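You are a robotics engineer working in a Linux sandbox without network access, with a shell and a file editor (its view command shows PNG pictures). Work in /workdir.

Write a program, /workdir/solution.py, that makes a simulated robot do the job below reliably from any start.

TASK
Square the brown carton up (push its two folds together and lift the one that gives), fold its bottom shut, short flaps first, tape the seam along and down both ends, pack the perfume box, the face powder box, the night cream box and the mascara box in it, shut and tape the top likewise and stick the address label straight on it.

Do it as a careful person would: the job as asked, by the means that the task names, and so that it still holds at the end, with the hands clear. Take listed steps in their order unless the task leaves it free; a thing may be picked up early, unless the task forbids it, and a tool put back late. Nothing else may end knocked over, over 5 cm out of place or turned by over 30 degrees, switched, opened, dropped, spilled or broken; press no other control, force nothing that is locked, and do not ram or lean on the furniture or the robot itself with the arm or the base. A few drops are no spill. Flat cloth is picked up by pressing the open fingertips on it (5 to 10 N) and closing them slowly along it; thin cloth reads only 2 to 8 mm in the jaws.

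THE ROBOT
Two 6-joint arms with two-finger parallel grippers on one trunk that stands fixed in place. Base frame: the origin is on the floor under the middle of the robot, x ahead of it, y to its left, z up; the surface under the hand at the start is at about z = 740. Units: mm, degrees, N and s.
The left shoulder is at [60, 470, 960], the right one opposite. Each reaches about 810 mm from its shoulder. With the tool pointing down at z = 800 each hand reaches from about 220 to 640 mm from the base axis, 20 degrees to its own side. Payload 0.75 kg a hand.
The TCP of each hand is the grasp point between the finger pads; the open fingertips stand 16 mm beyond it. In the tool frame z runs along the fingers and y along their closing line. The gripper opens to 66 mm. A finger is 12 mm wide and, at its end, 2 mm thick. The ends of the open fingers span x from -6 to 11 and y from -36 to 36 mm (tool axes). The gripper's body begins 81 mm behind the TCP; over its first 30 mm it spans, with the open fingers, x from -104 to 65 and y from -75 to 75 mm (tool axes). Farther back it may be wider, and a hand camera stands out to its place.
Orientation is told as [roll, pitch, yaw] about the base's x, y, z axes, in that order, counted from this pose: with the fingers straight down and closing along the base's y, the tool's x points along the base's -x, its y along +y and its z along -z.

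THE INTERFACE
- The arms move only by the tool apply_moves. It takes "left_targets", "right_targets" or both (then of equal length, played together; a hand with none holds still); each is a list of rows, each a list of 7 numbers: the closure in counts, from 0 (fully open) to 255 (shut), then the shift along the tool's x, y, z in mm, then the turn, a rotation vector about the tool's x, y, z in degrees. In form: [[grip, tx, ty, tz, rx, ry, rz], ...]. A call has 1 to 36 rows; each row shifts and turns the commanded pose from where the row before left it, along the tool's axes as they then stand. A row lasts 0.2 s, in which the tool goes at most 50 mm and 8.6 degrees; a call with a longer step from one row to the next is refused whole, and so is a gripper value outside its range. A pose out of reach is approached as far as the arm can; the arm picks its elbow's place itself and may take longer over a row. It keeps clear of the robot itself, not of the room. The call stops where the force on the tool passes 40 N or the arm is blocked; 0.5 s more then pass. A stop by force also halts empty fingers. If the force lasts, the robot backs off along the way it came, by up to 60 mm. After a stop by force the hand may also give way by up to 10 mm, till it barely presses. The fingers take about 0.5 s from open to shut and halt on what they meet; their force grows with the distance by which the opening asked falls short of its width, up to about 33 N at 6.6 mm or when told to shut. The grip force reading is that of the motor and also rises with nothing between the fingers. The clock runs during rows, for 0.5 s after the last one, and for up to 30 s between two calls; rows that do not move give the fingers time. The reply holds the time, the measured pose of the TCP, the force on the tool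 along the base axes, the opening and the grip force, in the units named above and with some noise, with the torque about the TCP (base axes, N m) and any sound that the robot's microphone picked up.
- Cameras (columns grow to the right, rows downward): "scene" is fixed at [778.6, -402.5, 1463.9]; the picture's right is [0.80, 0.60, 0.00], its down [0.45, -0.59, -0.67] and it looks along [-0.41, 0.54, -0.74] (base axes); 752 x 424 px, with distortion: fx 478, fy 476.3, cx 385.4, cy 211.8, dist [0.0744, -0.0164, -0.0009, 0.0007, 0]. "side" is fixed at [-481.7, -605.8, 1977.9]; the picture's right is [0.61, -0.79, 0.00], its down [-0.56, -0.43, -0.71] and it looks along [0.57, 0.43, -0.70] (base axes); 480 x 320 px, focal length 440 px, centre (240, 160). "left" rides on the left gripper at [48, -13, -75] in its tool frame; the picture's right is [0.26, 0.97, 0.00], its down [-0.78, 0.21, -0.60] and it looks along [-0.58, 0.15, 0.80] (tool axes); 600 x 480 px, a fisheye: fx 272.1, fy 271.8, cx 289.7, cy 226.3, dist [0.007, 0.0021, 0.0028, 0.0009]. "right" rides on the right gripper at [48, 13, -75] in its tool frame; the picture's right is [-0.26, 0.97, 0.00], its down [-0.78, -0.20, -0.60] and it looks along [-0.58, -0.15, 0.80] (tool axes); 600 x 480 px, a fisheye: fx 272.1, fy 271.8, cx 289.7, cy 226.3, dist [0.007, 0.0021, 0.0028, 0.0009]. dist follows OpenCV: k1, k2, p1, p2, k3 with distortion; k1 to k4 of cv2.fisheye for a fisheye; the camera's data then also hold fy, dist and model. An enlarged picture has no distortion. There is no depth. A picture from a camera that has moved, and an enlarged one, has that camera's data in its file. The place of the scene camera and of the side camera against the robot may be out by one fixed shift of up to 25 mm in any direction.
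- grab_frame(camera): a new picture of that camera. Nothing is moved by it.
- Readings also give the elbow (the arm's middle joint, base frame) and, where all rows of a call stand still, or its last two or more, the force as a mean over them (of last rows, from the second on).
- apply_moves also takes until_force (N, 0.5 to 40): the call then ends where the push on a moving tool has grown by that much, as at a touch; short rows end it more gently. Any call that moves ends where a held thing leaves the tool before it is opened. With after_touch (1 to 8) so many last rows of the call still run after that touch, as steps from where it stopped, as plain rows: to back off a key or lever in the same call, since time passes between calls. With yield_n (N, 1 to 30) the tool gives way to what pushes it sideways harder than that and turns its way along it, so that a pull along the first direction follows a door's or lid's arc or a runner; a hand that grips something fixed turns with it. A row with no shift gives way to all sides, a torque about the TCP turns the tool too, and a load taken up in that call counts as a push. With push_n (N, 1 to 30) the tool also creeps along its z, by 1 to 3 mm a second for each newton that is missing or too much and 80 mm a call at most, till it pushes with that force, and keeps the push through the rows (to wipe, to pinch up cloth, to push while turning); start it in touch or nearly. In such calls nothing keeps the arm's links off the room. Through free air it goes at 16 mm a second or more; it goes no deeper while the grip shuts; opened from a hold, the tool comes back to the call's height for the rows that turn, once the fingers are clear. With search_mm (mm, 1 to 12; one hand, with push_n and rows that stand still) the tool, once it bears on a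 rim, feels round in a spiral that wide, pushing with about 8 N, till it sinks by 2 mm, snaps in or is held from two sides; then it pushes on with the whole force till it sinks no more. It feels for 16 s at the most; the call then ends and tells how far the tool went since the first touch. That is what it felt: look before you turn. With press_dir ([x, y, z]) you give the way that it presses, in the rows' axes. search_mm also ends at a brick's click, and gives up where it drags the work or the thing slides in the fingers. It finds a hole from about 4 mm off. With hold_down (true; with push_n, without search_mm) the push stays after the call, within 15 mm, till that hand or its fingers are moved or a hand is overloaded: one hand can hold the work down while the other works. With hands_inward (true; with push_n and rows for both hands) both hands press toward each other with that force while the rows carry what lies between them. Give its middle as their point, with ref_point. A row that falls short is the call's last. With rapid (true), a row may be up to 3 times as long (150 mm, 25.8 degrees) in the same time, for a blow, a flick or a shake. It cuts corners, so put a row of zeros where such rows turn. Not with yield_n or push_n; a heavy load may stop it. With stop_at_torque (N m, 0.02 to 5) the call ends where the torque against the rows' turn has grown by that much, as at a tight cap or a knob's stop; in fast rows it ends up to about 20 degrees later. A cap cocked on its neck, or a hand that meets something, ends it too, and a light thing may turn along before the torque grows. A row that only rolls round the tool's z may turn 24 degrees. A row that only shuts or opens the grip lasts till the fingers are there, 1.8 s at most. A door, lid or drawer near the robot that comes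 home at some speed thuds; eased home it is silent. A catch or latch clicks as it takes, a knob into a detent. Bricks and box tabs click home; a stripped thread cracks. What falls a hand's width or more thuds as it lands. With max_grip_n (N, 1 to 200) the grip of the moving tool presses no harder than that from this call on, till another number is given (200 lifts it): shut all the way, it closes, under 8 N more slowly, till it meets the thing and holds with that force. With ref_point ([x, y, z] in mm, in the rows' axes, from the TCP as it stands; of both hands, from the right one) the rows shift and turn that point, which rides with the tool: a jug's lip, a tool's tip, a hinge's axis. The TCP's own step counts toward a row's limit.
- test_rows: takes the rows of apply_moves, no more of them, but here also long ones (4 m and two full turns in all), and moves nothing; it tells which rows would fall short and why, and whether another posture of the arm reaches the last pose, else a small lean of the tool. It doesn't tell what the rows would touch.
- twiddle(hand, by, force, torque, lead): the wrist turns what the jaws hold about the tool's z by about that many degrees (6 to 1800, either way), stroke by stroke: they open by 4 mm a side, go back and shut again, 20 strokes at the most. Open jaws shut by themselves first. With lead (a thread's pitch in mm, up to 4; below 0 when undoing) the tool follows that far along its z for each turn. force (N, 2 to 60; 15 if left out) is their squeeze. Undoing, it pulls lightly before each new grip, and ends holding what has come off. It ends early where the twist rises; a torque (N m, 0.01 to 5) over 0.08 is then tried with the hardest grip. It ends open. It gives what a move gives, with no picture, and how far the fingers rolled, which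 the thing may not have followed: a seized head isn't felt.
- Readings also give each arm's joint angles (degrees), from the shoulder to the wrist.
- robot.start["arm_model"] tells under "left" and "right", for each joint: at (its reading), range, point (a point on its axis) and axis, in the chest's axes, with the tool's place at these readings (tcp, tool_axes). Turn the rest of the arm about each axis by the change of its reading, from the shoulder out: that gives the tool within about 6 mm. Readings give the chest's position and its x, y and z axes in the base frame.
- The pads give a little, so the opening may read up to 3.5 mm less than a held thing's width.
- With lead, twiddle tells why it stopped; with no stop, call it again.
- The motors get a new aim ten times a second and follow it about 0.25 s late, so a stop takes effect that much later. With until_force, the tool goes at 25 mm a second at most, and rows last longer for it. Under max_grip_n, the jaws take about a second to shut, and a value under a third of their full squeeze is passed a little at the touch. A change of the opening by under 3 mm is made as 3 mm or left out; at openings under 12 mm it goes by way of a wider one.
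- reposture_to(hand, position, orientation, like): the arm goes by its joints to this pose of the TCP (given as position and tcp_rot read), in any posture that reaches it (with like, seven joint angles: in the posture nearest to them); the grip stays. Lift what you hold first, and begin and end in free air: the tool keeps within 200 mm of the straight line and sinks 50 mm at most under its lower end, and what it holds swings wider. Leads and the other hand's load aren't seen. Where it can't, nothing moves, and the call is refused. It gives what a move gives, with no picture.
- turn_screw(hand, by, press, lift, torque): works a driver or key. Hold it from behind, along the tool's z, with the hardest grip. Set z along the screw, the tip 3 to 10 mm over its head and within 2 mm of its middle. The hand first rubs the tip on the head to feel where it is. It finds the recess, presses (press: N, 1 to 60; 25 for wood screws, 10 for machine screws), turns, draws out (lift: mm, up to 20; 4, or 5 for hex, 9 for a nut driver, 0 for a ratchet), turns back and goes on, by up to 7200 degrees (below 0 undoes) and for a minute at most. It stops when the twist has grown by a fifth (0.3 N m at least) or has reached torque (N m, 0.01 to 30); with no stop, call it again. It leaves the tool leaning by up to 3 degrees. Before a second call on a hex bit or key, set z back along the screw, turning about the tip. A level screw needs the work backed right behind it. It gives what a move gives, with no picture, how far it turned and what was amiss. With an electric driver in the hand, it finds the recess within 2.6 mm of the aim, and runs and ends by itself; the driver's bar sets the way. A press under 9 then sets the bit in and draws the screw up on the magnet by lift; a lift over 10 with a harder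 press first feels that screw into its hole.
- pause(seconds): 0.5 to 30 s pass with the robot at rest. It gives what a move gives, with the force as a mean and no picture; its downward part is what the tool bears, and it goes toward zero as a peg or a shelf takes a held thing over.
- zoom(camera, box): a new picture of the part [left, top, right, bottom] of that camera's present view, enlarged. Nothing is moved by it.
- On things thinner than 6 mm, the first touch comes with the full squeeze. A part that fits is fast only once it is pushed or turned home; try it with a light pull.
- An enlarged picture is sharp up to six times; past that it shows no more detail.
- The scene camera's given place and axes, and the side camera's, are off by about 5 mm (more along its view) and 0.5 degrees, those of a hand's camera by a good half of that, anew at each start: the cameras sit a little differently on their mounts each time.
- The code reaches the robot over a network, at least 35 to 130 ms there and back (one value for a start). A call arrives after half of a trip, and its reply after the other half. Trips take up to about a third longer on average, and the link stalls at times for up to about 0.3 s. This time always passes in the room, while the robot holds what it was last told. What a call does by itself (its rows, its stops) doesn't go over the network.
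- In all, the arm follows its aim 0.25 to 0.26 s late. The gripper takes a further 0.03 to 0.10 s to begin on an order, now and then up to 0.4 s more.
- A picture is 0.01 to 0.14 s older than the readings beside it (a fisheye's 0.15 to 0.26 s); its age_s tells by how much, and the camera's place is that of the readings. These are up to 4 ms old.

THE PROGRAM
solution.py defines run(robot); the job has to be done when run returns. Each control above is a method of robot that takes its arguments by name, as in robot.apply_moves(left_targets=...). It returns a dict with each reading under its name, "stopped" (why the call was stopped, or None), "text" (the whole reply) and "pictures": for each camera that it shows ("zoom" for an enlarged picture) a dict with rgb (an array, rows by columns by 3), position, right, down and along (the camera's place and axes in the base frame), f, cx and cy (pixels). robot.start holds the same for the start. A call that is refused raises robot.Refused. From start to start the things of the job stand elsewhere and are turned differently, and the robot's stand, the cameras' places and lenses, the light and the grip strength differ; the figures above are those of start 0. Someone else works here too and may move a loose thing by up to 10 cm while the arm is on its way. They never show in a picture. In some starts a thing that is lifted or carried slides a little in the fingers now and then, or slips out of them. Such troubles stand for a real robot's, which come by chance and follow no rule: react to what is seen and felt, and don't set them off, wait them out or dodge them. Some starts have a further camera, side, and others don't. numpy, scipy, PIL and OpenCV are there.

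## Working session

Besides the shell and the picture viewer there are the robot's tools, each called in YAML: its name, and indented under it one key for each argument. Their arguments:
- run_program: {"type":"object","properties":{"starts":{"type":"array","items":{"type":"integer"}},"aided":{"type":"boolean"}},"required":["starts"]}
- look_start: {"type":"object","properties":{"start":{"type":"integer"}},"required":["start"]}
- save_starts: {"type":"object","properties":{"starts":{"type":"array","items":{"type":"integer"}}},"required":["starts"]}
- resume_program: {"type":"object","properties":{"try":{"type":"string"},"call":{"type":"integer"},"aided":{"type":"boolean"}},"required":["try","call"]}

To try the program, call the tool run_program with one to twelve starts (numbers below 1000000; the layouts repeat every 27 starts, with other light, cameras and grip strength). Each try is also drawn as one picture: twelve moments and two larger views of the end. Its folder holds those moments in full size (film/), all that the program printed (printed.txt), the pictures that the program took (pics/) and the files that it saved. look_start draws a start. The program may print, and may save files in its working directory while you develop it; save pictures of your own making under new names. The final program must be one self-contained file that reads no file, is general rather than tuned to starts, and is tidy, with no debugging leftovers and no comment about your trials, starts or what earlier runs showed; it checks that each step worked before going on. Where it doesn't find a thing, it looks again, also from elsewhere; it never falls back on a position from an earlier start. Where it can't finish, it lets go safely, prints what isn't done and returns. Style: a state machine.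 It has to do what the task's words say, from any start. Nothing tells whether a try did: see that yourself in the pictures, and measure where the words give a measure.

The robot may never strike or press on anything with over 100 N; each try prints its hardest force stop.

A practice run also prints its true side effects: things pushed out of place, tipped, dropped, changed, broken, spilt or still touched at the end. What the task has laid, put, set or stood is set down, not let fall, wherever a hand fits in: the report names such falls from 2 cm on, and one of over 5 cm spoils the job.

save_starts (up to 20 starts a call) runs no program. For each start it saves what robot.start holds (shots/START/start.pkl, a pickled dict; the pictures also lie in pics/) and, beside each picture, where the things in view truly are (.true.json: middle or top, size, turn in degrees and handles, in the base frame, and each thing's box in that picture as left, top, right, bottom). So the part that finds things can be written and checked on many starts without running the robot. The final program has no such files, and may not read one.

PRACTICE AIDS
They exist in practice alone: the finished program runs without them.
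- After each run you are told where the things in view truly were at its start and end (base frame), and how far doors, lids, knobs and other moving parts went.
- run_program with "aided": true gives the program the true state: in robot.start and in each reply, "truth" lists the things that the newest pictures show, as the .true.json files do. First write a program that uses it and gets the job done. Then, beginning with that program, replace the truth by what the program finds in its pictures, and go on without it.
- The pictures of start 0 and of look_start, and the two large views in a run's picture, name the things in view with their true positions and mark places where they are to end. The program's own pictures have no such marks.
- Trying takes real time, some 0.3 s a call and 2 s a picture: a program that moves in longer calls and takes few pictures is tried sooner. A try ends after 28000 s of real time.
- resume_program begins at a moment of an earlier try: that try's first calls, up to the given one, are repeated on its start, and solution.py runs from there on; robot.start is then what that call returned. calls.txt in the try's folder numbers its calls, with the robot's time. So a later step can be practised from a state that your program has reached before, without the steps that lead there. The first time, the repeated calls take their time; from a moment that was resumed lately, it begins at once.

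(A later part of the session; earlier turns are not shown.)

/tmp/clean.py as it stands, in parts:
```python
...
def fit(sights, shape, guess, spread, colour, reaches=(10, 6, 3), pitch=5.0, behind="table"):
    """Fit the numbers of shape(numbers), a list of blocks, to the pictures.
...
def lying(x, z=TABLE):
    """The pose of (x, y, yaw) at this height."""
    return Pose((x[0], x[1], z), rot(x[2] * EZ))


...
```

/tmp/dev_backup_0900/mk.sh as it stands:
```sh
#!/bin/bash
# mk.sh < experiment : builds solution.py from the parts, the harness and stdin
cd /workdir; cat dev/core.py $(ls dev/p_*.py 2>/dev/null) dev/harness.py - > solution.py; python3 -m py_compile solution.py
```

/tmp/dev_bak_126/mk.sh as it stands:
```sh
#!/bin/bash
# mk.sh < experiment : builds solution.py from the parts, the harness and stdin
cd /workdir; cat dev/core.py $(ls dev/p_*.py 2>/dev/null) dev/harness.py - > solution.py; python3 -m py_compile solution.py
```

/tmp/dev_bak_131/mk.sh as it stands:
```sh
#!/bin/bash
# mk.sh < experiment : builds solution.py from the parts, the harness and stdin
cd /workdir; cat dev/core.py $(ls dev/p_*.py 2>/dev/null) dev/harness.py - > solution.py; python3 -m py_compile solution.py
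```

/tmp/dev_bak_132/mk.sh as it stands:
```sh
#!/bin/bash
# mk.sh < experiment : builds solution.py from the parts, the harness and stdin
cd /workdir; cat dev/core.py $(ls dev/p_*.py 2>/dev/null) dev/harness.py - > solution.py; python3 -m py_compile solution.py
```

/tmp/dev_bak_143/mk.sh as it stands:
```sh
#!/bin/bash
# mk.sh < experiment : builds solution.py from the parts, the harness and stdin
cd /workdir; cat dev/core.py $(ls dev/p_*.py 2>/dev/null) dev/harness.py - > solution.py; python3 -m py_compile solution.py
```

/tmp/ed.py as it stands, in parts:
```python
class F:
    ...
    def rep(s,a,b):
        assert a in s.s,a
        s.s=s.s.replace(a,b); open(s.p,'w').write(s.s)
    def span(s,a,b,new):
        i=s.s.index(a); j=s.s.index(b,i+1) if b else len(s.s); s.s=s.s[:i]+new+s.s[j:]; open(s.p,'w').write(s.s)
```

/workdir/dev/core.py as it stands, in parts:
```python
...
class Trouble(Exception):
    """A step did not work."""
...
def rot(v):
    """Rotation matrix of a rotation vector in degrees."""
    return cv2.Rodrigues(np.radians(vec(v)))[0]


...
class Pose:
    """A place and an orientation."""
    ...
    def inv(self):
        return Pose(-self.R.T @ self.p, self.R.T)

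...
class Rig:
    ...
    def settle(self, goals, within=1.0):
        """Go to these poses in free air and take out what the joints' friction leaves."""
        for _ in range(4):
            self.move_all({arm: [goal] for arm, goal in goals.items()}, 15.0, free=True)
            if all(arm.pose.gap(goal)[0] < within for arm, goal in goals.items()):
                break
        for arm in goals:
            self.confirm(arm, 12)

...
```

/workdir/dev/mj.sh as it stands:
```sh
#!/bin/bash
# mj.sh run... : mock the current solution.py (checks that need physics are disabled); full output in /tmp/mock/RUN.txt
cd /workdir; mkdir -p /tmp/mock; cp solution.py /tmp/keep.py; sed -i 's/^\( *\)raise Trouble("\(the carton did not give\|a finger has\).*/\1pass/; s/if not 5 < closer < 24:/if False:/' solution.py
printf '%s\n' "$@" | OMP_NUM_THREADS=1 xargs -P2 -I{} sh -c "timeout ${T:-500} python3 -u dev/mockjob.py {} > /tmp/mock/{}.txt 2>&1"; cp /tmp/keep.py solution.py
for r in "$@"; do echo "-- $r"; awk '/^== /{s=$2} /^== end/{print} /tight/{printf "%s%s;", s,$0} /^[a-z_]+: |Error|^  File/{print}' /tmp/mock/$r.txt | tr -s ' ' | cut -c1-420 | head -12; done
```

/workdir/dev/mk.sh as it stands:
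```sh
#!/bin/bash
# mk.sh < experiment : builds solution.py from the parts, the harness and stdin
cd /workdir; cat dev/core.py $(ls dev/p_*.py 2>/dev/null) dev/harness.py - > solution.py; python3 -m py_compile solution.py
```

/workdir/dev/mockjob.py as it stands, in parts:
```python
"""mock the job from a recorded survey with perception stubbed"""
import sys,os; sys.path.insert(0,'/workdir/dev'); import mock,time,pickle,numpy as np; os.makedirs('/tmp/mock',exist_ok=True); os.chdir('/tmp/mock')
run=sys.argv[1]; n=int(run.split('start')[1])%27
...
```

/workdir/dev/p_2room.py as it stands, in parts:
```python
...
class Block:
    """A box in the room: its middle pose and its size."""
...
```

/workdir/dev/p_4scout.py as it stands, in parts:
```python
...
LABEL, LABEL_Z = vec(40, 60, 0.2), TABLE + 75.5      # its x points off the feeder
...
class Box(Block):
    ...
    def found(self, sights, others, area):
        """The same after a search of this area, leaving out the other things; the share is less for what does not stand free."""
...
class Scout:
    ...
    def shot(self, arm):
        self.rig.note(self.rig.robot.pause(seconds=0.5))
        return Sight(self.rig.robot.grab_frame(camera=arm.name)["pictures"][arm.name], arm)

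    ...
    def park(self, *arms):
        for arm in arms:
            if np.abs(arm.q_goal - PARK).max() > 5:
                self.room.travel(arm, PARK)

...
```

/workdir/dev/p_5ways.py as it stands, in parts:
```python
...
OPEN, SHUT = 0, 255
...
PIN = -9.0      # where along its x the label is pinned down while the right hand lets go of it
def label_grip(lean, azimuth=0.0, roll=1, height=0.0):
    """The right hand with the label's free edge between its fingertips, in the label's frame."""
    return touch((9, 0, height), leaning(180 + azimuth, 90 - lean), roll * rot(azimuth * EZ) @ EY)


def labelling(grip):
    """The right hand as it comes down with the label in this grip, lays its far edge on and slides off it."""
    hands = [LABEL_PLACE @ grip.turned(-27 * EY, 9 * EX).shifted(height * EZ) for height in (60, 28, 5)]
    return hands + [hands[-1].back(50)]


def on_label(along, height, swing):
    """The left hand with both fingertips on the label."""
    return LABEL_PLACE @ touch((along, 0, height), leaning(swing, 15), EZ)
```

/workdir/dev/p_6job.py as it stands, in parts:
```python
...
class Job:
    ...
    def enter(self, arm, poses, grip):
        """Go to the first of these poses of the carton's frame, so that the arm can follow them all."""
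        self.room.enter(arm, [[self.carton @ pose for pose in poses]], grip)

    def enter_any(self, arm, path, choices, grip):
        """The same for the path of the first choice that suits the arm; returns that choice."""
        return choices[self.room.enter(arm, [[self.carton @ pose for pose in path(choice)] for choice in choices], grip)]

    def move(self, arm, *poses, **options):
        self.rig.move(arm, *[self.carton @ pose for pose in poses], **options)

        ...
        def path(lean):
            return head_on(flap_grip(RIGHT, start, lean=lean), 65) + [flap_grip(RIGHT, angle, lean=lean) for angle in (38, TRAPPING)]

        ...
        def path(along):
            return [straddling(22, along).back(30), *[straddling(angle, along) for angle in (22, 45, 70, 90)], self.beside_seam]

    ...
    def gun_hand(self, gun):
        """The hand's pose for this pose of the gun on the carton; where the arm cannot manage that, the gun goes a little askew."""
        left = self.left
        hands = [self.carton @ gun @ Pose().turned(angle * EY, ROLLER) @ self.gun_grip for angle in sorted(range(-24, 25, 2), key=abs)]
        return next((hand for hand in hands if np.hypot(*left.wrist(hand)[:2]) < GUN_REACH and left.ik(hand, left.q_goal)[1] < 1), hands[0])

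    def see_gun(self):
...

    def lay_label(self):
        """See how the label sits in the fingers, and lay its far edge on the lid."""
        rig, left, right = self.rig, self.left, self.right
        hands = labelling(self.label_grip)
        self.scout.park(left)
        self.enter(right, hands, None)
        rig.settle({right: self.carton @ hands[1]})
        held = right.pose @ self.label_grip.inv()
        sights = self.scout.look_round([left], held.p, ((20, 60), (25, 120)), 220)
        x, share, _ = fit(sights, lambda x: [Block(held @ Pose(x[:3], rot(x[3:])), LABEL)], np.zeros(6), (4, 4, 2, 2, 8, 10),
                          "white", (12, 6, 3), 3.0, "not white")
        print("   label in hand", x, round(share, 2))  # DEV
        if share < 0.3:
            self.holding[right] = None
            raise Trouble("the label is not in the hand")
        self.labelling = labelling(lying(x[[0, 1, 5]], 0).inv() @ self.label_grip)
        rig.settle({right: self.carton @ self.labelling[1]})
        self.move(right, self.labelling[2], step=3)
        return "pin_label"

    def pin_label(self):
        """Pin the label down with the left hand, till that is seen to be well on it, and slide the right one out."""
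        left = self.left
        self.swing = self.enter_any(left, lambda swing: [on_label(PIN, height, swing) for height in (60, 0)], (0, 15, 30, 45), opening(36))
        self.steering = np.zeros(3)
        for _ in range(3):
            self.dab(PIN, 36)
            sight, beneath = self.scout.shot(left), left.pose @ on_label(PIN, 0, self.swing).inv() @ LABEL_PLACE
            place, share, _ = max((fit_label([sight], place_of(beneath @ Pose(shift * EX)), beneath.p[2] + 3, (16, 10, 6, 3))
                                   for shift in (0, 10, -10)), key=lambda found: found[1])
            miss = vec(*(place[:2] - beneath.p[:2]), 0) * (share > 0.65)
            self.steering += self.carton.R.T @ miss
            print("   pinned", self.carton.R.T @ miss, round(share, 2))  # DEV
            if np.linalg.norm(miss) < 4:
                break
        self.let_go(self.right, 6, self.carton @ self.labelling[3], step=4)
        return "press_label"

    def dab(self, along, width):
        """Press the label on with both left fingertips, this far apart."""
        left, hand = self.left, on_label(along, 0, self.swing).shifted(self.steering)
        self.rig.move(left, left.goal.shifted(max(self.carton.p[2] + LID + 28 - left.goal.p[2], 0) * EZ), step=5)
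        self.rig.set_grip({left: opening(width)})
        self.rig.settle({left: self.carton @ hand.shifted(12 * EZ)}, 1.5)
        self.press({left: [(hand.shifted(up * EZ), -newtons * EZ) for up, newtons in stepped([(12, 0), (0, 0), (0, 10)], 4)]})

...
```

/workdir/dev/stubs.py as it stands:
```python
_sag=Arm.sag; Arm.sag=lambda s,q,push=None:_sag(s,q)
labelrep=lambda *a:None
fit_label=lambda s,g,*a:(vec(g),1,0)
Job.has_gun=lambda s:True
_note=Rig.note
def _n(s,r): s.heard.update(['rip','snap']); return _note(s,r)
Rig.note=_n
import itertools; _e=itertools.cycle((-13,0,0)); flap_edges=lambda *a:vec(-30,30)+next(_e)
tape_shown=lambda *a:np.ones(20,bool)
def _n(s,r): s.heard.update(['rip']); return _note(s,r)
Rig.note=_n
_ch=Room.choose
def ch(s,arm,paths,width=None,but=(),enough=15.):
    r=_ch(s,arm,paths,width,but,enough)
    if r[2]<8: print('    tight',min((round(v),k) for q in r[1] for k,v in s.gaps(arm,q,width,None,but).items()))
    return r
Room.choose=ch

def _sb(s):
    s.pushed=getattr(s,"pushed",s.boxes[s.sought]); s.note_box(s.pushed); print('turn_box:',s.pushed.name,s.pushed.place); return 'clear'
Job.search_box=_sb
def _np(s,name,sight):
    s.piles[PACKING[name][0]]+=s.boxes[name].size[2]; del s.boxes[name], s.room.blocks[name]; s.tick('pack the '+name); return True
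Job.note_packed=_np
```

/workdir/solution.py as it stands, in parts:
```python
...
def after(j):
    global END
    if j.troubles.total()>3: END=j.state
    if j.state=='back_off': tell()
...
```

```bash
cd /workdir; python3 - <<'E'
import sys; sys.path.insert(0,'/workdir/dev')
from ed import F
f=F('p_6job.py')
f.span('''    def lay_label(self):''','''        self.steering = np.zeros(3)
        for _ in range(3):
            self.dab(PIN, 36)''','''    def lay_label(self):
        """Set the label straight under the left hand's camera, and lay its far edge on the lid."""
        rig, left, right = self.rig, self.left, self.right
        self.scout.park(left)
        self.enter(right, labelling(self.label_grip), None)
        rig.settle({right: self.carton @ labelling(self.label_grip)[1]})
        self.swing = self.enter_any(left, lambda swing: [on_label(PIN - 25, 75, swing), on_label(PIN, 0, swing)], (0, 15, 30, 45), OPEN)
        for _ in range(4):
            sight, held = self.scout.shot(left), right.pose @ self.label_grip.inv()
            x, share, _ = max((fit([sight], lambda x: [Block(held @ Pose(x[:3], rot(x[3:])), LABEL)], (*shift, 0, 0, 0, 0), (8, 8, 2, 2, 5, 10),
                                   "white", (16, 10, 6, 3), 3.0, "not white") for shift in product((0, 8, -8), repeat=2)),
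                              key=lambda found: found[1])
            print("   label in hand", x, round(share, 2))  # DEV
            if share < 0.3:
                self.holding[right] = None
                raise Trouble("the label is not in the hand")
            self.label_grip = lying(x[[0, 1, 5]], 0).inv() @ self.label_grip
            rig.settle({right: self.carton @ labelling(self.label_grip)[1]})
            if abs(x[5]) < 1:
                break
        self.move(right, labelling(self.label_grip)[2], step=3)
        return "pin_label"

    def pin_label(self):
        """Pin the label down with the left hand, till that is seen to be well on it, and slide the right one out."""
        left = self.left
''')
f.rep('''self.carton @ self.labelling[3], step=4)''','''self.carton @ labelling(self.label_grip)[3], step=4)''')
f.rep('''        left = self.left
        self.steering = np.zeros(3)
        for _ in range(3):
            self.dab(PIN''','''        left, self.steering = self.left, np.zeros(3)
        for _ in range(3):
            self.dab(PIN''')
f.rep('''            if abs(x[5]) < 1:
                break''','''            if look and abs(x[5]) < 1:
                break''')
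f.rep('''        for _ in range(4):
            sight, held = self.scout.shot(left), right.pose''','''        for look in range(4):
            sight, held = self.scout.shot(left), right.pose''')
E
grep -n "label" dev/mockjob.py dev/mock.py dev/stubs.py | cut -c1-200; (echo "END='done'"; cat dev/std.txt) | dev/mk.sh; T=500 dev/mj.sh 143_start196 143_start221 | grep -v "^----"; grep -A16 "== lay_label" /tmp/mock/143_start196.txt | cut -c1-150 | grep -v "^---"
```

```text
dev/stubs.py:2:labelrep=lambda *a:None
dev/stubs.py:3:fit_label=lambda s,g,*a:(vec(g),1,0)
-- 143_start196
== end at done (call 1017, 1568 s) 0 to do
-- 143_start221
== end at done (call 996, 1528 s) 0 to do
== lay_label (call 960, 1487 s)
   enter right 0 [ 72.  38.  86. -85.  43.  21.] [ 76.  37.  95. -91.  46.  33.] 30
   enter left 0 [42. 50. 37. 14. 99. 65.] [44. 49. 54. 14. 84. 63.] 169
   label in hand [0. 0. 0. 0. 0. 0.] 1
   label in hand [0. 0. 0. 0. 0. 0.] 1
== pin_label (call 972, 1503 s)
   pinned [0. 0. 0.] 1
== press_label (call 981, 1514 s)
== check_label (call 1003, 1541 s)
   label on lid [0. 0. 0.] 1
== finish (call 1016, 1567 s)
== end at done (call 1017, 1568 s) 0 to do
```

```bash
cd /workdir; sed -i 's/total()>3/total()>6/' dev/std.txt; (echo "END='done'"; cat dev/std.txt) | dev/mk.sh; df -h /workdir | tail -1
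```

```text
/dev/vda        252G   21G   61G  26% /
```

run_program:
  starts: [230,231,232,233,234,235,253,254]
  aided: true

```text
start 230: the program ran to its end; ended at 1890 s after 1154 calls; force stops 0; side effects: none; picture: runs/148_start230/film.png
truly, at the start (base frame, mm): perfume box middle [368.0, 316.0, 757.0], turned 109.0 degrees; brown carton inside top [421.0, 155.0, 813.0], turned -92.0 degrees; face powder box middle [327.0, -143.0, 752.0], turned 36.0 degrees; night cream box middle [483.0, 352.0, 758.0], turned -146.0 degrees; mascara box middle [469.0, -139.0, 751.0], turned 75.0 degrees; address label middle [564.0, -217.0, 815.0], turned -115.0 degrees; brown carton left bottom flap middle [384.0, 186.0, 748.0], turned to 0.0 degrees (shut 90.0, open 0.0); brown carton right bottom flap middle [379.0, -14.0, 744.0], turned to -0.0 degrees (shut 90.0, open 0.0); brown carton back bottom flap middle [376.0, 17.0, 751.0], turned to 0.0 degrees (shut 90.0, open 0.0); brown carton left wall middle [462.0, 184.0, 748.0], turned to 2.0 degrees (shut 90.0, open 0.0); brown carton front bottom flap middle [379.0, 156.0, 742.0], turned to 0.0 degrees (shut 90.0, open 0.0); brown carton right wall middle [456.0, -16.0, 744.0], turned to 2.0 degrees (shut 90.0, open 0.0); brown carton back wall middle [457.0, 14.0, 751.0], turned to 178.0 degrees (shut 90.0, open 0.0); brown carton left top flap middle [539.0, 182.0, 748.0], turned to 0.0 degrees (shut 90.0, open 0.0); brown carton front top flap middle [542.0, 152.0, 742.0], turned to 0.0 degrees (shut 90.0, open 0.0); brown carton right top flap middle [534.0, -18.0, 744.0], turned to -0.0 degrees (shut 90.0, open 0.0)
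truly, at the end (base frame, mm): brown carton middle [342.0, 140.0, 787.0], turned 22.0 degrees; address label middle [381.0, 41.0, 835.0], turned -68.0 degrees; red tape gun middle [450.0, 504.0, 769.0], turned 1.0 degrees; purple sponge pack middle [355.0, -360.0, 785.0], turned -90.0 degrees; hook rack sign middle [395.0, -575.0, 766.0], turned -90.0 degrees; pink sponge pack middle [455.0, -360.0, 785.0], turned -90.0 degrees; notched bar middle [330.0, -575.0, 749.0], turned -90.0 degrees; orange sponge pack middle [555.0, -360.0, 785.0], turned -90.0 degrees; hook rack base middle [515.0, -575.0, 751.0], turned -90.0 degrees
truly, parts that move: brown carton left bottom flap turns from 90 (shut) to 0 (open) degrees: 0 at the start, 0 to 92.1 on the way, 89.7 at the end; brown carton right bottom flap turns from 90 (shut) to 0 (open) degrees: -0 at the start, -0.7 to 97.4 on the way, 89.7 at the end; brown carton back bottom flap turns from 90 (shut) to 0 (open) degrees: 0 at the start, -2 to 90.3 on the way, 90 at the end; brown carton left wall turns from 90 (shut) to 0 (open) degrees: 2 at the start, 2 to 135 on the way, 89.6 at the end; brown carton front bottom flap turns from 90 (shut) to 0 (open) degrees: 0 at the start, -1.5 to 90.3 on the way, 90 at the end; brown carton right wall turns from 90 (shut) to 0 (open) degrees: 2 at the start, 2 to 135 on the way, 89.6 at the end; brown carton back wall turns from 90 (shut) to 0 (open) degrees: 178 at the start, 45 to 178 on the way, 90.4 at the end; brown carton left top flap turns from 90 (shut) to 0 (open) degrees: 0 at the start, 0 to 95.4 on the way, 89.8 at the end
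ned [0. 0. 0.] 0.52
== press_label (call 1112, 1830 s)
== check_label (call 1140, 1863 s)
   label on lid [-0.1 -0.9 -0. ] 0.92
  L end w 6.2 ('in tool', array([ 97.6, 510.8, 278.6]), 'on carton', array([  2.7, -38. ,  47.6]), 'yaw -89.8', 'tilt', 0, [60.0, 40.0, 0.0], [835.0, 835.0]) dev [-0.  0.  4.] [ 0.   0.  -2.3] snap
== finish (call 1153, 1889 s)
== end at done (call 1154, 1890 s) 0 to do
---------------------------------------------------------------------------------------------------------------------------------------------------------------------------------------------------------------------------------------------------------------------------------------------------------------------------------------------------------------------------------------------------------------------------------------------------------------------------------------------------------------------------------------------------------------------------------------------------------------------------------------------------------------------------------------------------------------------------------------------------------------------------------------------------------------------------------------------------------------------------------------------------------------------------------------------------------------------------------------------------------------------------------------------------------------------------------------------------------------------------------------------------------------------------------------------------------------------------------------------------------------------------------------------------------------------------------------------------------------------------------------------------------------------------------------------------------------------------------------------------------------------------------------------------------------------------------------------------------------------------------------------------------------------------------------------------------------------------------------------------------------------------------------------------------------------------------------------------------------------------------------------------------------------------------------------------------------------------------------------------------------------------------------------------------------------------------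---------------------------------------------------------------------------------------------------

start 231: the program ran to its end; ended at 2056 s after 1246 calls; force stops 0; side effects: none; picture: runs/148_start231/film.png
truly, at the start (base frame, mm): brown carton middle [495.0, 105.0, 742.0], turned -90.0 degrees; perfume box middle [373.0, 262.0, 757.0], turned 121.0 degrees; brown carton inside top [455.0, 105.0, 813.0], turned -90.0 degrees; face powder box middle [445.0, -283.0, 752.0], turned -140.0 degrees; night cream box middle [537.0, 294.0, 758.0], turned 123.0 degrees; mascara box middle [665.0, -125.0, 751.0], turned -121.0 degrees; address label middle [613.0, -240.0, 815.0], turned -90.0 degrees; brown carton left bottom flap middle [418.0, 135.0, 748.0], turned to 0.0 degrees (shut 90.0, open 0.0); brown carton left wall middle [495.0, 135.0, 748.0], turned to 2.0 degrees (shut 90.0, open 0.0); red tape gun middle [524.0, 410.0, 769.0], turned 0.0 degrees; brown carton front bottom flap middle [414.0, 105.0, 742.0], turned to 0.0 degrees (shut 90.0, open 0.0); brown carton back bottom flap middle [414.0, -35.0, 751.0], turned to 0.0 degrees (shut 90.0, open 0.0); brown carton right bottom flap middle [418.0, -65.0, 744.0], turned to -0.0 degrees (shut 90.0, open 0.0); brown carton left top flap middle [572.0, 135.0, 748.0], turned to 0.0 degrees (shut 90.0, open 0.0); brown carton front top flap middle [576.0, 105.0, 742.0], turned to 0.0 degrees (shut 90.0, open 0.0); brown carton back wall middle [495.0, -35.0, 751.0], turned to 178.0 degrees (shut 90.0, open 0.0)
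truly, at the end (base frame, mm): brown carton middle [369.0, 167.0, 787.0], turned 23.0 degrees; address label middle [408.0, 70.0, 835.0], turned -68.0 degrees; purple sponge pack middle [405.0, -410.0, 785.0], turned -90.0 degrees; pink sponge pack middle [505.0, -410.0, 785.0], turned -90.0 degrees; hook rack sign middle [445.0, -625.0, 766.0], turned -90.0 degrees; red tape gun middle [525.0, 407.0, 769.0], turned 1.0 degrees; notched bar middle [380.0, -625.0, 749.0], turned -90.0 degrees; orange sponge pack middle [605.0, -410.0, 785.0], turned -90.0 degrees
truly, parts that move: brown carton left bottom flap turns from 90 (shut) to 0 (open) degrees: 0 at the start, 0 to 92.2 on the way, 89.7 at the end; brown carton left wall turns from 90 (shut) to 0 (open) degrees: 2 at the start, 2 to 135 on the way, 88.8 at the end; brown carton front bottom flap turns from 90 (shut) to 0 (open) degrees: 0 at the start, -1.5 to 90.3 on the way, 90 at the end; brown carton back bottom flap turns from 90 (shut) to 0 (open) degrees: 0 at the start, -1.9 to 90.3 on the way, 90 at the end; brown carton right bottom flap turns from 90 (shut) to 0 (open) degrees: -0 at the start, -0.1 to 102.9 on the way, 89.7 at the end; brown carton left top flap turns from 90 (shut) to 0 (open) degrees: 0 at the start, -1.9 to 91.1 on the way, 89.8 at the end; brown carton front top flap turns from 90 (shut) to 0 (open) degrees: 0 at the start, -85.3 to 90.3 on the way, 90.1 at the end; brown carton back wall turns from 90 (shut) to 0 (open) degrees: 178 at the start, 45 to 178 on the way, 91.2 at the end
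ed [-2.   1.4  0. ] 0.68
== press_label (call 1203, 1993 s)
== check_label (call 1229, 2025 s)
   label on lid [-4.   0.  -0.2] 0.97
  L end w 6.0 ('in tool', array([ 74.4, 539.3, 284.4]), 'on carton', array([ -3.1, -34.9,  47.6]), 'yaw -91.2', 'tilt', 0, [60.0, 40.0, 0.0], [835.0, 835.0]) dev [-2.  1.  2.] [ 1.1  0.6 -1.6]
== finish (call 1245, 2054 s)
== end at done (call 1246, 2056 s) 0 to do
---------------------------------------------------------------------------------------------------------------------------------------------------------------------------------------------------------------------------------------------------------------------------------------------------------------------------------------------------------------------------------------------------------------------------------------------------------------------------------------------------------------------------------------------------------------------------------------------------------------------------------------------------------------------------------------------------------------------------------------------------------------------------------------------------------------------------------------------------------------------------------------------------------------------------------------------------------------------------------------------------------------------------------------------------------------------------------------------------------------------------------------------------------------------------------------------------------------------------------------------------------------------------------------------------------------------------------------------------------------------------------------------------------------------------------------------------------------------------------------------------------------------------------------------------------------------------------------------------------------------------------------------------------------------------------------------------------------------------------------------------------------------------------------------------------------------------------------------------------------------------------------------------------------------------------------------------------------------------------------------------------------------------------------------------------------------------------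---------------------------------------------------------------------------------------------------

start 232: the program ran to its end; ended at 1988 s after 1245 calls; force stops 0; side effects: none; picture: runs/148_start232/film.png
truly, at the start (base frame, mm): perfume box middle [387.0, 299.0, 757.0], turned 104.0 degrees; brown carton inside top [430.0, 95.0, 813.0], turned -98.0 degrees; face powder box middle [386.0, -277.0, 752.0], turned 141.0 degrees; night cream box middle [578.0, 240.0, 758.0], turned -111.0 degrees; mascara box middle [568.0, -270.0, 751.0], turned 6.0 degrees; address label middle [630.0, -282.0, 815.0], turned -97.0 degrees; hook rack sign middle [445.0, -625.0, 766.0], turned -90.0 degrees; notched bar middle [380.0, -625.0, 749.0], turned -90.0 degrees; brown carton left bottom flap middle [396.0, 130.0, 748.0], turned to 0.0 degrees (shut 90.0, open 0.0); brown carton front bottom flap middle [388.0, 100.0, 742.0], turned to 0.0 degrees (shut 90.0, open 0.0); saddle hook middle [456.0, -825.0, 771.0], turned -90.0 degrees; brown carton left wall middle [473.0, 119.0, 748.0], turned to 2.0 degrees (shut 90.0, open 0.0); saddle hook middle [456.0, -870.0, 771.0], turned -90.0 degrees; hook holder middle [478.0, -870.0, 760.0], turned -90.0 degrees; brown carton back bottom flap middle [370.0, -38.0, 751.0], turned to 0.0 degrees (shut 90.0, open 0.0); saddle hook middle [456.0, -915.0, 771.0], turned -90.0 degrees
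truly, at the end (base frame, mm): brown carton middle [359.0, 174.0, 787.0], turned 21.0 degrees; address label middle [397.0, 70.0, 835.0], turned -71.0 degrees; purple sponge pack middle [405.0, -410.0, 785.0], turned -90.0 degrees; pink sponge pack middle [505.0, -410.0, 785.0], turned -90.0 degrees; red tape gun middle [504.0, 454.0, 769.0], turned 0.0 degrees; hook rack sign middle [445.0, -625.0, 766.0], turned -90.0 degrees; notched bar middle [380.0, -625.0, 749.0], turned -90.0 degrees; orange sponge pack middle [605.0, -410.0, 785.0], turned -90.0 degrees; brown carton front top flap middle [371.0, 141.0, 833.0], turned to 90.2 degrees (shut 90.0, open 0.0); hook rack base middle [565.0, -625.0, 751.0], turned -90.0 degrees
truly, parts that move: brown carton left bottom flap turns from 90 (shut) to 0 (open) degrees: 0 at the start, 0 to 92.9 on the way, 89.7 at the end; brown carton front bottom flap turns from 90 (shut) to 0 (open) degrees: 0 at the start, -1.5 to 90.4 on the way, 90 at the end; brown carton left wall turns from 90 (shut) to 0 (open) degrees: 2 at the start, 2 to 135 on the way, 89.3 at the end; brown carton back bottom flap turns from 90 (shut) to 0 (open) degrees: 0 at the start, -1.5 to 90.3 on the way, 90 at the end; brown carton left top flap turns from 90 (shut) to 0 (open) degrees: 0 at the start, -1.5 to 105.9 on the way, 89.9 at the end; brown carton front top flap turns from 90 (shut) to 0 (open) degrees: 0 at the start, -84.4 to 90.4 on the way, 90.2 at the end; brown carton back wall turns from 90 (shut) to 0 (open) degrees: 178 at the start, 45 to 178 on the way, 90.7 at the end; brown carton right bottom flap turns from 90 (shut) to 0 (open) degrees: -0 at the start, -0.2 to 105.3 on the way, 89.7 at the end

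== press_label (call 1190, 1912 s)
== check_label (call 1223, 1949 s)
   route right 155
   label on lid [ 0.7 -3.3 -1.5] 0.99
  L end w 6.0 ('in tool', array([ 80.9, 534.6, 284.2]), 'on carton', array([  0.8, -39.6,  47.6]), 'yaw -90.9', 'tilt', 0, [60.0, 40.0, 0.0], [835.0, 835.0]) dev [-1.  3. -1.] [ 4.5 -0.4  1.8] snap
== finish (call 1244, 1986 s)
== end at done (call 1245, 1988 s) 0 to do
----------------------------------------------------------------------------------------------------------------------------------------------------------------------------------------------------------------------------------------------------------------------------------------------------------------------------------------------------------------------------------------------------------------------------------------------------------------------------------------------------------------------------------------------------------------------------------------------------------------------------------------------------------------------------------------------------------------------------------------------------------------------------------------------------------------------------------------------------------------------------------------------------------------------------------------------------------------------------------------------------------------------------------------------------------------------------------------------------------------------------------------------------------------------------------------------------------------------------------------------------------------------------------------------------------------------------------------------------------------------------------------------------------------------------------------------------------------------------------------------------------------------------------------------------------------------------------------------------------------------------------------------------------------------------------------------------------------------------------------------------------------------------------------------------------------------------------------------------------------------------------------------------------------------------------------------------------------------------------------------------------------------------------------------------------------------------------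--------------------------------------------------------------------------------------------------

start 233: the program ran to its end; ended at 2040 s after 1198 calls; force stops 0; side effects: none; picture: runs/148_start233/film.png
truly, at the start (base frame, mm): brown carton middle [495.0, 105.0, 742.0], turned -90.0 degrees; perfume box middle [395.0, 298.0, 757.0], turned -108.0 degrees; brown carton inside top [455.0, 105.0, 813.0], turned -90.0 degrees; face powder box middle [429.0, -288.0, 752.0], turned 154.0 degrees; night cream box middle [574.0, 285.0, 758.0], turned -59.0 degrees; mascara box middle [474.0, -185.0, 751.0], turned 47.0 degrees; address label middle [613.0, -240.0, 815.0], turned -90.0 degrees; brown carton back bottom flap middle [414.0, -35.0, 751.0], turned to 0.0 degrees (shut 90.0, open 0.0); brown carton back wall middle [495.0, -35.0, 751.0], turned to 178.0 degrees (shut 90.0, open 0.0); brown carton left bottom flap middle [418.0, 135.0, 748.0], turned to 0.0 degrees (shut 90.0, open 0.0); brown carton front bottom flap middle [414.0, 105.0, 742.0], turned to 0.0 degrees (shut 90.0, open 0.0); brown carton back top flap middle [576.0, -35.0, 751.0], turned to 0.0 degrees (shut 90.0, open 0.0); brown carton left wall middle [495.0, 135.0, 748.0], turned to 2.0 degrees (shut 90.0, open 0.0); brown carton front top flap middle [576.0, 105.0, 742.0], turned to 0.0 degrees (shut 90.0, open 0.0); brown carton left top flap middle [572.0, 135.0, 748.0], turned to 0.0 degrees (shut 90.0, open 0.0); purple sponge pack middle [405.0, -410.0, 785.0], turned -90.0 degrees
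truly, at the end (base frame, mm): brown carton middle [368.0, 167.0, 787.0], turned 23.0 degrees; address label middle [409.0, 69.0, 835.0], turned -67.0 degrees; purple sponge pack middle [405.0, -410.0, 785.0], turned -90.0 degrees; pink sponge pack middle [505.0, -410.0, 785.0], turned -90.0 degrees; hook rack sign middle [445.0, -625.0, 766.0], turned -90.0 degrees; red tape gun middle [526.0, 410.0, 769.0], turned 3.0 degrees; notched bar middle [380.0, -625.0, 749.0], turned -90.0 degrees; orange sponge pack middle [605.0, -410.0, 785.0], turned -90.0 degrees
truly, parts that move: brown carton back bottom flap turns from 90 (shut) to 0 (open) degrees: 0 at the start, -1.9 to 90.3 on the way, 90 at the end; brown carton back wall turns from 90 (shut) to 0 (open) degrees: 178 at the start, 45 to 178 on the way, 90.4 at the end; brown carton left bottom flap turns from 90 (shut) to 0 (open) degrees: 0 at the start, -0.1 to 92.2 on the way, 89.7 at the end; brown carton front bottom flap turns from 90 (shut) to 0 (open) degrees: 0 at the start, -1.5 to 90.4 on the way, 90 at the end; brown carton back top flap turns from 90 (shut) to 0 (open) degrees: 0 at the start, -80.3 to 90.3 on the way, 90.3 at the end; brown carton left wall turns from 90 (shut) to 0 (open) degrees: 2 at the start, 2 to 135 on the way, 89.6 at the end; brown carton front top flap turns from 90 (shut) to 0 (open) degrees: 0 at the start, -85.2 to 90.3 on the way, 90.1 at the end; brown carton left top flap turns from 90 (shut) to 0 (open) degrees: 0 at the start, -2.3 to 98 on the way, 89.9 at the end
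  pinned [0. 0. 0.] 0.45
== press_label (call 1152, 1972 s)
== check_label (call 1181, 2008 s)
   label on lid [-0.9  1.   0.3] 0.96
  L end w 6.2 ('in tool', array([ 67.6, 535.8, 292.6]), 'on carton', array([ -0.5, -29.7,  47.6]), 'yaw -89.5', 'tilt', 0, [60.0, 40.0, 0.0], [835.0, 835.0]) dev [-2.  2.  4.] [ 4.1 -0.1  2.1]
== finish (call 1197, 2039 s)
== end at done (call 1198, 2040 s) 0 to do
---------------------------------------------------------------------------------------------------------------------------------------------------------------------------------------------------------------------------------------------------------------------------------------------------------------------------------------------------------------------------------------------------------------------------------------------------------------------------------------------------------------------------------------------------------------------------------------------------------------------------------------------------------------------------------------------------------------------------------------------------------------------------------------------------------------------------------------------------------------------------------------------------------------------------------------------------------------------------------------------------------------------------------------------------------------------------------------------------------------------------------------------------------------------------------------------------------------------------------------------------------------------------------------------------------------------------------------------------------------------------------------------------------------------------------------------------------------------------------------------------------------------------------------------------------------------------------------------------------------------------------------------------------------------------------------------------------------------------------------------------------------------------------------------------------------------------------------------------------------------------------------------------------------------------------------------------------------------------------------------------------------------------------------------------------------------------------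---------------------------------------------------------------------------------------------------

start 234: the program ran to its end; ended at 1499 s after 900 calls; force stops 1, the hardest at 40 N; side effects: pc carton back bottom is still touched; pc carton front bottom is still touched; pc gun is still touched; picture: runs/148_start234/film.png
truly, at the start (base frame, mm): perfume box middle [455.0, 372.0, 757.0], turned 66.0 degrees; brown carton inside top [379.0, 134.0, 813.0], turned -79.0 degrees; face powder box middle [382.0, -171.0, 752.0], turned 24.0 degrees; night cream box middle [571.0, 349.0, 758.0], turned 135.0 degrees; mascara box middle [516.0, -190.0, 751.0], turned 128.0 degrees; address label middle [594.0, -150.0, 815.0], turned -98.0 degrees; brown carton back bottom flap middle [363.0, -11.0, 751.0], turned to 0.0 degrees (shut 90.0, open 0.0); brown carton back wall middle [443.0, 4.0, 751.0], turned to 178.0 degrees (shut 90.0, open 0.0); brown carton right wall middle [449.0, -26.0, 744.0], turned to 2.0 degrees (shut 90.0, open 0.0); brown carton left bottom flap middle [336.0, 157.0, 748.0], turned to 0.0 degrees (shut 90.0, open 0.0); brown carton left wall middle [412.0, 171.0, 748.0], turned to 2.0 degrees (shut 90.0, open 0.0); brown carton right top flap middle [525.0, -11.0, 744.0], turned to -0.0 degrees (shut 90.0, open 0.0); brown carton back top flap middle [523.0, 19.0, 751.0], turned to 0.0 degrees (shut 90.0, open 0.0); brown carton front bottom flap middle [338.0, 127.0, 742.0], turned to 0.0 degrees (shut 90.0, open 0.0); purple sponge pack middle [405.0, -310.0, 785.0], turned -90.0 degrees; brown carton left top flap middle [488.0, 185.0, 748.0], turned to 0.0 degrees (shut 90.0, open 0.0)
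truly, at the end (base frame, mm): brown carton middle [322.0, 172.0, 856.0], turned -147.0 degrees; perfume box middle [455.0, 372.0, 757.0], turned 66.0 degrees; brown carton inside top [361.0, 112.0, 896.0], turned -147.0 degrees; face powder box middle [430.0, 615.0, 752.0], turned 163.0 degrees; night cream box middle [366.0, 448.0, 758.0], turned 176.0 degrees; mascara box middle [363.0, 546.0, 751.0], turned -157.0 degrees; address label middle [594.0, -150.0, 815.0], turned -98.0 degrees; brown carton left bottom flap middle [415.0, 148.0, 898.0], turned to 90.0 degrees (shut 90.0, open 0.0); brown carton back bottom flap middle [379.0, 81.0, 902.0], turned to 90.3 degrees (shut 90.0, open 0.0); brown carton front bottom flap middle [341.0, 143.0, 902.0], turned to 90.3 degrees (shut 90.0, open 0.0); red tape gun middle [366.0, 354.0, 1078.0], turned -160.0 degrees; brown carton left wall middle [445.0, 167.0, 856.0], turned to 89.3 degrees (shut 90.0, open 0.0); brown carton back wall middle [398.0, 51.0, 856.0], turned to 90.7 degrees (shut 90.0, open 0.0); brown carton right bottom flap middle [305.0, 75.0, 898.0], turned to 90.0 degrees (shut 90.0, open 0.0); brown carton left top flap middle [445.0, 167.0, 779.0], turned to -0.0 degrees (shut 90.0, open 0.0); brown carton right wall middle [274.0, 56.0, 856.0], turned to 89.3 degrees (shut 90.0, open 0.0)
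truly, parts that move: brown carton back bottom flap turns from 90 (shut) to 0 (open) degrees: 0 at the start, -1.5 to 90.4 on the way, 90.3 at the end; brown carton back wall turns from 90 (shut) to 0 (open) degrees: 178 at the start, 45 to 178 on the way, 90.7 at the end; brown carton right wall turns from 90 (shut) to 0 (open) degrees: 2 at the start, 2 to 135 on the way, 89.3 at the end; brown carton left bottom flap turns from 90 (shut) to 0 (open) degrees: 0 at the start, 0 to 91.9 on the way, 90 at the end; brown carton left wall turns from 90 (shut) to 0 (open) degrees: 2 at the start, 2 to 135 on the way, 89.3 at the end; brown carton right top flap turns from 90 (shut) to 0 (open) degrees: -0 at the start, -0 to -0 on the way, -0 at the end; brown carton back top flap turns from 90 (shut) to 0 (open) degrees: 0 at the start, -2 to 1.5 on the way, 0.1 at the end; brown carton front bottom flap turns from 90 (shut) to 0 (open) degrees: 0 at the start, -1.5 to 90.4 on the way, 90.3 at the end
 8. 107.  77. 105. 104.] [-4. 39. 92.  1. 43. -8.] 29
== take_gun (call 884, 1474 s)
   enter left 0 [-4. 31. 82. -0. 67. -7.] [-13.   7. 111.  82. 104. 101.] 30
   gun [5.9 0.5 1.7] 0.98
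== aim_gun (call 898, 1497 s)
aim_gun: the left arm has no posture for its way
  T  [360. 112. 856.] hd 32.7 up -1.00 bb=90 bw=91 fb=90 lb=90 lt=0 lw=89 rb=90 rw=89
== end at back_off (call 900, 1499 s) 7 to do
------------------------------------------------------------------------------------------------------------------------------------------------------------------------------------------------------------------------------------------------------------------------------------------------------------------------------------------------------------------------------------------------------------------------------------------------------------------------------------------------------------------------------------------------------------------------------------------------------------------------------------------------------------------------------------------------------------------------------------------------------------------------------------------------------------------------------------------------------------------------------------------------------------------------------------------------------------------------------------------------------------------------------------------------------------------------------------------------------------------------------------------------------------------------------------------------------------------------------------------------------------------------------------------------------------------------------------------------------------------------------------------------------------------------------------------------------------------------------------------------------------------------------------------------------------------------------------------------------------------------------------------------------------------------------------------------------------------------------------------------------------------------------------------------------------------------------------------------------------------------------------------------------------------------------------------------------------------------------------------------------------------------------------------------------------------------------------------------------------------------------------------------------------------------------------

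start 235: the program ran to its end; ended at 2255 s after 1337 calls; force stops 0; side effects: none; picture: runs/148_start235/film.png
truly, at the start (base frame, mm): brown carton middle [540.0, 179.0, 742.0], turned -102.0 degrees; perfume box middle [350.0, 80.0, 757.0], turned 0.0 degrees; brown carton inside top [501.0, 188.0, 813.0], turned -102.0 degrees; face powder box middle [435.0, -183.0, 752.0], turned 112.0 degrees; night cream box middle [386.0, 364.0, 758.0], turned -80.0 degrees; mascara box middle [648.0, -278.0, 751.0], turned -37.0 degrees; address label middle [594.0, -160.0, 815.0], turned -76.0 degrees; brown carton right bottom flap middle [428.0, 30.0, 744.0], turned to -0.0 degrees (shut 90.0, open 0.0); brown carton back bottom flap middle [431.0, 60.0, 751.0], turned to 0.0 degrees (shut 90.0, open 0.0); brown carton left bottom flap middle [471.0, 225.0, 748.0], turned to 0.0 degrees (shut 90.0, open 0.0); brown carton right wall middle [504.0, 13.0, 744.0], turned to 2.0 degrees (shut 90.0, open 0.0); brown carton back wall middle [510.0, 42.0, 751.0], turned to 178.0 degrees (shut 90.0, open 0.0); brown carton front bottom flap middle [461.0, 197.0, 742.0], turned to 0.0 degrees (shut 90.0, open 0.0); brown carton left wall middle [547.0, 209.0, 748.0], turned to 2.0 degrees (shut 90.0, open 0.0); brown carton right top flap middle [579.0, -4.0, 744.0], turned to -0.0 degrees (shut 90.0, open 0.0); brown carton back top flap middle [590.0, 25.0, 751.0], turned to 0.0 degrees (shut 90.0, open 0.0)
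truly, at the end (base frame, mm): brown carton middle [366.0, 173.0, 787.0], turned 23.0 degrees; address label middle [406.0, 74.0, 835.0], turned -67.0 degrees; purple sponge pack middle [405.0, -360.0, 785.0], turned -90.0 degrees; hook rack sign middle [445.0, -575.0, 766.0], turned -90.0 degrees; pink sponge pack middle [505.0, -360.0, 785.0], turned -90.0 degrees; notched bar middle [380.0, -575.0, 749.0], turned -90.0 degrees; red tape gun middle [564.0, 485.0, 769.0], turned 7.0 degrees; orange sponge pack middle [605.0, -360.0, 785.0], turned -90.0 degrees; hook rack base middle [565.0, -575.0, 751.0], turned -90.0 degrees; brown carton front top flap middle [380.0, 140.0, 833.0], turned to 90.1 degrees (shut 90.0, open 0.0)
truly, parts that move: brown carton right bottom flap turns from 90 (shut) to 0 (open) degrees: -0 at the start, -0 to 95 on the way, 89.7 at the end; brown carton back bottom flap turns from 90 (shut) to 0 (open) degrees: 0 at the start, -1.6 to 90.3 on the way, 90 at the end; brown carton left bottom flap turns from 90 (shut) to 0 (open) degrees: 0 at the start, 0 to 94.8 on the way, 89.7 at the end; brown carton right wall turns from 90 (shut) to 0 (open) degrees: 2 at the start, 2 to 135 on the way, 89.4 at the end; brown carton back wall turns from 90 (shut) to 0 (open) degrees: 178 at the start, 45 to 178 on the way, 90.6 at the end; brown carton front bottom flap turns from 90 (shut) to 0 (open) degrees: 0 at the start, -1.5 to 90.3 on the way, 90 at the end; brown carton left wall turns from 90 (shut) to 0 (open) degrees: 2 at the start, 2 to 135 on the way, 89.4 at the end; brown carton right top flap turns from 90 (shut) to 0 (open) degrees: -0 at the start, -0.2 to 92.3 on the way, 89.9 at the end
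ned [0. 0. 0.] 0.54
== press_label (call 1293, 2189 s)
== check_label (call 1318, 2220 s)
   label on lid [-2.6 -0.9  0. ] 0.99
  L end w 6.0 ('in tool', array([ 75.4, 543.9, 286.9]), 'on carton', array([ -4.3, -30. ,  47.6]), 'yaw -89.8', 'tilt', 0, [60.0, 40.0, 0.0], [835.0, 835.0]) dev [-1. -1.  2.] [ 0.8  1.  -2.2] snap
== finish (call 1336, 2254 s)
== end at done (call 1337, 2255 s) 0 to do
---------------------------------------------------------------------------------------------------------------------------------------------------------------------------------------------------------------------------------------------------------------------------------------------------------------------------------------------------------------------------------------------------------------------------------------------------------------------------------------------------------------------------------------------------------------------------------------------------------------------------------------------------------------------------------------------------------------------------------------------------------------------------------------------------------------------------------------------------------------------------------------------------------------------------------------------------------------------------------------------------------------------------------------------------------------------------------------------------------------------------------------------------------------------------------------------------------------------------------------------------------------------------------------------------------------------------------------------------------------------------------------------------------------------------------------------------------------------------------------------------------------------------------------------------------------------------------------------------------------------------------------------------------------------------------------------------------------------------------------------------------------------------------------------------------------------------------------------------------------------------------------------------------------------------------------------------------------------------------------------------------------------------------------------------------------------------------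---------------------------------------------------------------------------------------------------

start 253: the program ran to its end; ended at 1999 s after 1183 calls; force stops 0; side effects: none; picture: runs/148_start253/film.png
truly, at the start (base frame, mm): brown carton middle [483.0, 107.0, 742.0], turned -97.0 degrees; perfume box middle [328.0, 231.0, 757.0], turned 154.0 degrees; brown carton inside top [444.0, 112.0, 813.0], turned -97.0 degrees; face powder box middle [309.0, 63.0, 752.0], turned -85.0 degrees; night cream box middle [504.0, 303.0, 758.0], turned -117.0 degrees; mascara box middle [366.0, -187.0, 751.0], turned 131.0 degrees; address label middle [542.0, -229.0, 815.0], turned -85.0 degrees; brown carton back bottom flap middle [385.0, -22.0, 751.0], turned to 0.0 degrees (shut 90.0, open 0.0); brown carton back wall middle [466.0, -31.0, 751.0], turned to 178.0 degrees (shut 90.0, open 0.0); brown carton left bottom flap middle [410.0, 147.0, 748.0], turned to 0.0 degrees (shut 90.0, open 0.0); brown carton back top flap middle [547.0, -41.0, 751.0], turned to 0.0 degrees (shut 90.0, open 0.0); brown carton front bottom flap middle [402.0, 117.0, 742.0], turned to 0.0 degrees (shut 90.0, open 0.0); brown carton left wall middle [487.0, 137.0, 748.0], turned to 2.0 degrees (shut 90.0, open 0.0); brown carton left top flap middle [564.0, 128.0, 748.0], turned to 0.0 degrees (shut 90.0, open 0.0); label feeder middle [605.0, -223.0, 777.0], turned -85.0 degrees; brown carton front top flap middle [564.0, 97.0, 742.0], turned to 0.0 degrees (shut 90.0, open 0.0)
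truly, at the end (base frame, mm): brown carton middle [357.0, 155.0, 787.0], turned 17.0 degrees; address label middle [387.0, 52.0, 835.0], turned -72.0 degrees; purple sponge pack middle [355.0, -410.0, 785.0], turned -90.0 degrees; pink sponge pack middle [455.0, -410.0, 785.0], turned -90.0 degrees; hook rack sign middle [395.0, -625.0, 766.0], turned -90.0 degrees; red tape gun middle [527.0, 420.0, 769.0], turned 3.0 degrees; orange sponge pack middle [555.0, -410.0, 785.0], turned -90.0 degrees; notched bar middle [330.0, -625.0, 749.0], turned -90.0 degrees; hook rack base middle [515.0, -625.0, 751.0], turned -90.0 degrees
truly, parts that move: brown carton back bottom flap turns from 90 (shut) to 0 (open) degrees: 0 at the start, -1.7 to 90.3 on the way, 90 at the end; brown carton back wall turns from 90 (shut) to 0 (open) degrees: 178 at the start, 45 to 178 on the way, 90.6 at the end; brown carton left bottom flap turns from 90 (shut) to 0 (open) degrees: 0 at the start, 0 to 91.3 on the way, 89.7 at the end; brown carton back top flap turns from 90 (shut) to 0 (open) degrees: 0 at the start, -83.4 to 90.3 on the way, 90.2 at the end; brown carton front bottom flap turns from 90 (shut) to 0 (open) degrees: 0 at the start, -1.5 to 90.3 on the way, 90 at the end; brown carton left wall turns from 90 (shut) to 0 (open) degrees: 2 at the start, 2 to 135 on the way, 89.4 at the end; brown carton left top flap turns from 90 (shut) to 0 (open) degrees: 0 at the start, -0.3 to 97.4 on the way, 89.9 at the end; brown carton front top flap turns from 90 (shut) to 0 (open) degrees: 0 at the start, -85 to 90.3 on the way, 90.1 at the end
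pinned [0. 0. 0.] 0.55
== press_label (call 1134, 1929 s)
== check_label (call 1164, 1964 s)
   label on lid [-1.8  0.4  0.5] 0.96
  L end w 6.0 ('in tool', array([ 96.5, 521.5, 279. ]), 'on carton', array([ -0. , -39.5,  47.6]), 'yaw -89.5', 'tilt', 0, [60.0, 40.0, 0.0], [835.0, 835.0]) dev [-0. -0.  2.] [2.5 0.1 0.7] snap
== finish (call 1182, 1998 s)
== end at done (call 1183, 1999 s) 0 to do
---------------------------------------------------------------------------------------------------------------------------------------------------------------------------------------------------------------------------------------------------------------------------------------------------------------------------------------------------------------------------------------------------------------------------------------------------------------------------------------------------------------------------------------------------------------------------------------------------------------------------------------------------------------------------------------------------------------------------------------------------------------------------------------------------------------------------------------------------------------------------------------------------------------------------------------------------------------------------------------------------------------------------------------------------------------------------------------------------------------------------------------------------------------------------------------------------------------------------------------------------------------------------------------------------------------------------------------------------------------------------------------------------------------------------------------------------------------------------------------------------------------------------------------------------------------------------------------------------------------------------------------------------------------------------------------------------------------------------------------------------------------------------------------------------------------------------------------------------------------------------------------------------------------------------------------------------------------------------------------------------------------------------------------------------------------------------------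---------------------------------------------------------------------------------------------------

start 254: the program ran to its end; ended at 719 s after 443 calls; force stops 0; side effects: none; picture: runs/148_start254/film.png
truly, at the start (base frame, mm): brown carton middle [377.0, 81.0, 742.0], turned -69.0 degrees; perfume box middle [342.0, 295.0, 757.0], turned 98.0 degrees; brown carton inside top [341.0, 67.0, 813.0], turned -69.0 degrees; face powder box middle [348.0, -249.0, 752.0], turned -32.0 degrees; night cream box middle [442.0, 302.0, 758.0], turned -68.0 degrees; mascara box middle [474.0, -225.0, 751.0], turned -97.0 degrees; address label middle [552.0, -228.0, 815.0], turned -81.0 degrees; brown carton back bottom flap middle [352.0, -79.0, 751.0], turned to 0.0 degrees (shut 90.0, open 0.0); brown carton left top flap middle [439.0, 137.0, 748.0], turned to 0.0 degrees (shut 90.0, open 0.0); brown carton left wall middle [367.0, 109.0, 748.0], turned to 2.0 degrees (shut 90.0, open 0.0); brown carton back wall middle [428.0, -49.0, 751.0], turned to 178.0 degrees (shut 90.0, open 0.0); brown carton front top flap middle [453.0, 110.0, 742.0], turned to 0.0 degrees (shut 90.0, open 0.0); brown carton left bottom flap middle [294.0, 81.0, 748.0], turned to 0.0 degrees (shut 90.0, open 0.0); brown carton front bottom flap middle [302.0, 52.0, 742.0], turned to 0.0 degrees (shut 90.0, open 0.0); brown carton back top flap middle [504.0, -20.0, 751.0], turned to 0.0 degrees (shut 90.0, open 0.0); red tape gun middle [513.0, 454.0, 769.0], turned -7.0 degrees
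truly, at the end (base frame, mm): brown carton middle [377.0, 81.0, 742.0], turned -69.0 degrees; perfume box middle [342.0, 295.0, 757.0], turned 98.0 degrees; brown carton inside top [341.0, 67.0, 813.0], turned -69.0 degrees; face powder box middle [348.0, -249.0, 752.0], turned -32.0 degrees; night cream box middle [442.0, 302.0, 758.0], turned -68.0 degrees; mascara box middle [474.0, -225.0, 751.0], turned -97.0 degrees; address label middle [552.0, -228.0, 815.0], turned -81.0 degrees; purple sponge pack middle [355.0, -360.0, 785.0], turned -90.0 degrees; hook rack sign middle [395.0, -575.0, 766.0], turned -90.0 degrees; pink sponge pack middle [455.0, -360.0, 785.0], turned -90.0 degrees; red tape gun middle [513.0, 454.0, 769.0], turned -7.0 degrees; notched bar middle [330.0, -575.0, 749.0], turned -90.0 degrees; orange sponge pack middle [555.0, -360.0, 785.0], turned -90.0 degrees; hook rack base middle [515.0, -575.0, 751.0], turned -90.0 degrees
truly, parts that move: brown carton back bottom flap turns from 90 (shut) to 0 (open) degrees: 0 at the start, 0 to 0 on the way, 0 at the end; brown carton left top flap turns from 90 (shut) to 0 (open) degrees: 0 at the start, 0 to 0 on the way, 0 at the end; brown carton left wall turns from 90 (shut) to 0 (open) degrees: 2 at the start, 2 to 2 on the way, 2 at the end; brown carton back wall turns from 90 (shut) to 0 (open) degrees: 178 at the start, 178 to 178 on the way, 178 at the end; brown carton front top flap turns from 90 (shut) to 0 (open) degrees: 0 at the start, 0 to 0 on the way, 0 at the end; brown carton left bottom flap turns from 90 (shut) to 0 (open) degrees: 0 at the start, 0 to 0 on the way, 0 at the end; brown carton front bottom flap turns from 90 (shut) to 0 (open) degrees: 0 at the start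, 0 to 0 on the way, 0 at the end; brown carton back top flap turns from 90 (shut) to 0 (open) degrees: 0 at the start, 0 to 0 on the way, 0 at the end
un
    if hasattr(JOB,'advance'): JOB.advance()
  File "solution.py", line 1784, in advance
    self.state = getattr(self, state)()
  File "solution.py", line 1828, in give_up
    self.put_gun_back()
  File "solution.py", line 2539, in put_gun_back
    rig, left, gun = self.rig, self.left, self.gun_home
AttributeError: 'Job' object has no attribute 'gun_home'. Did you mean: 'gun_hand'?
 call 443
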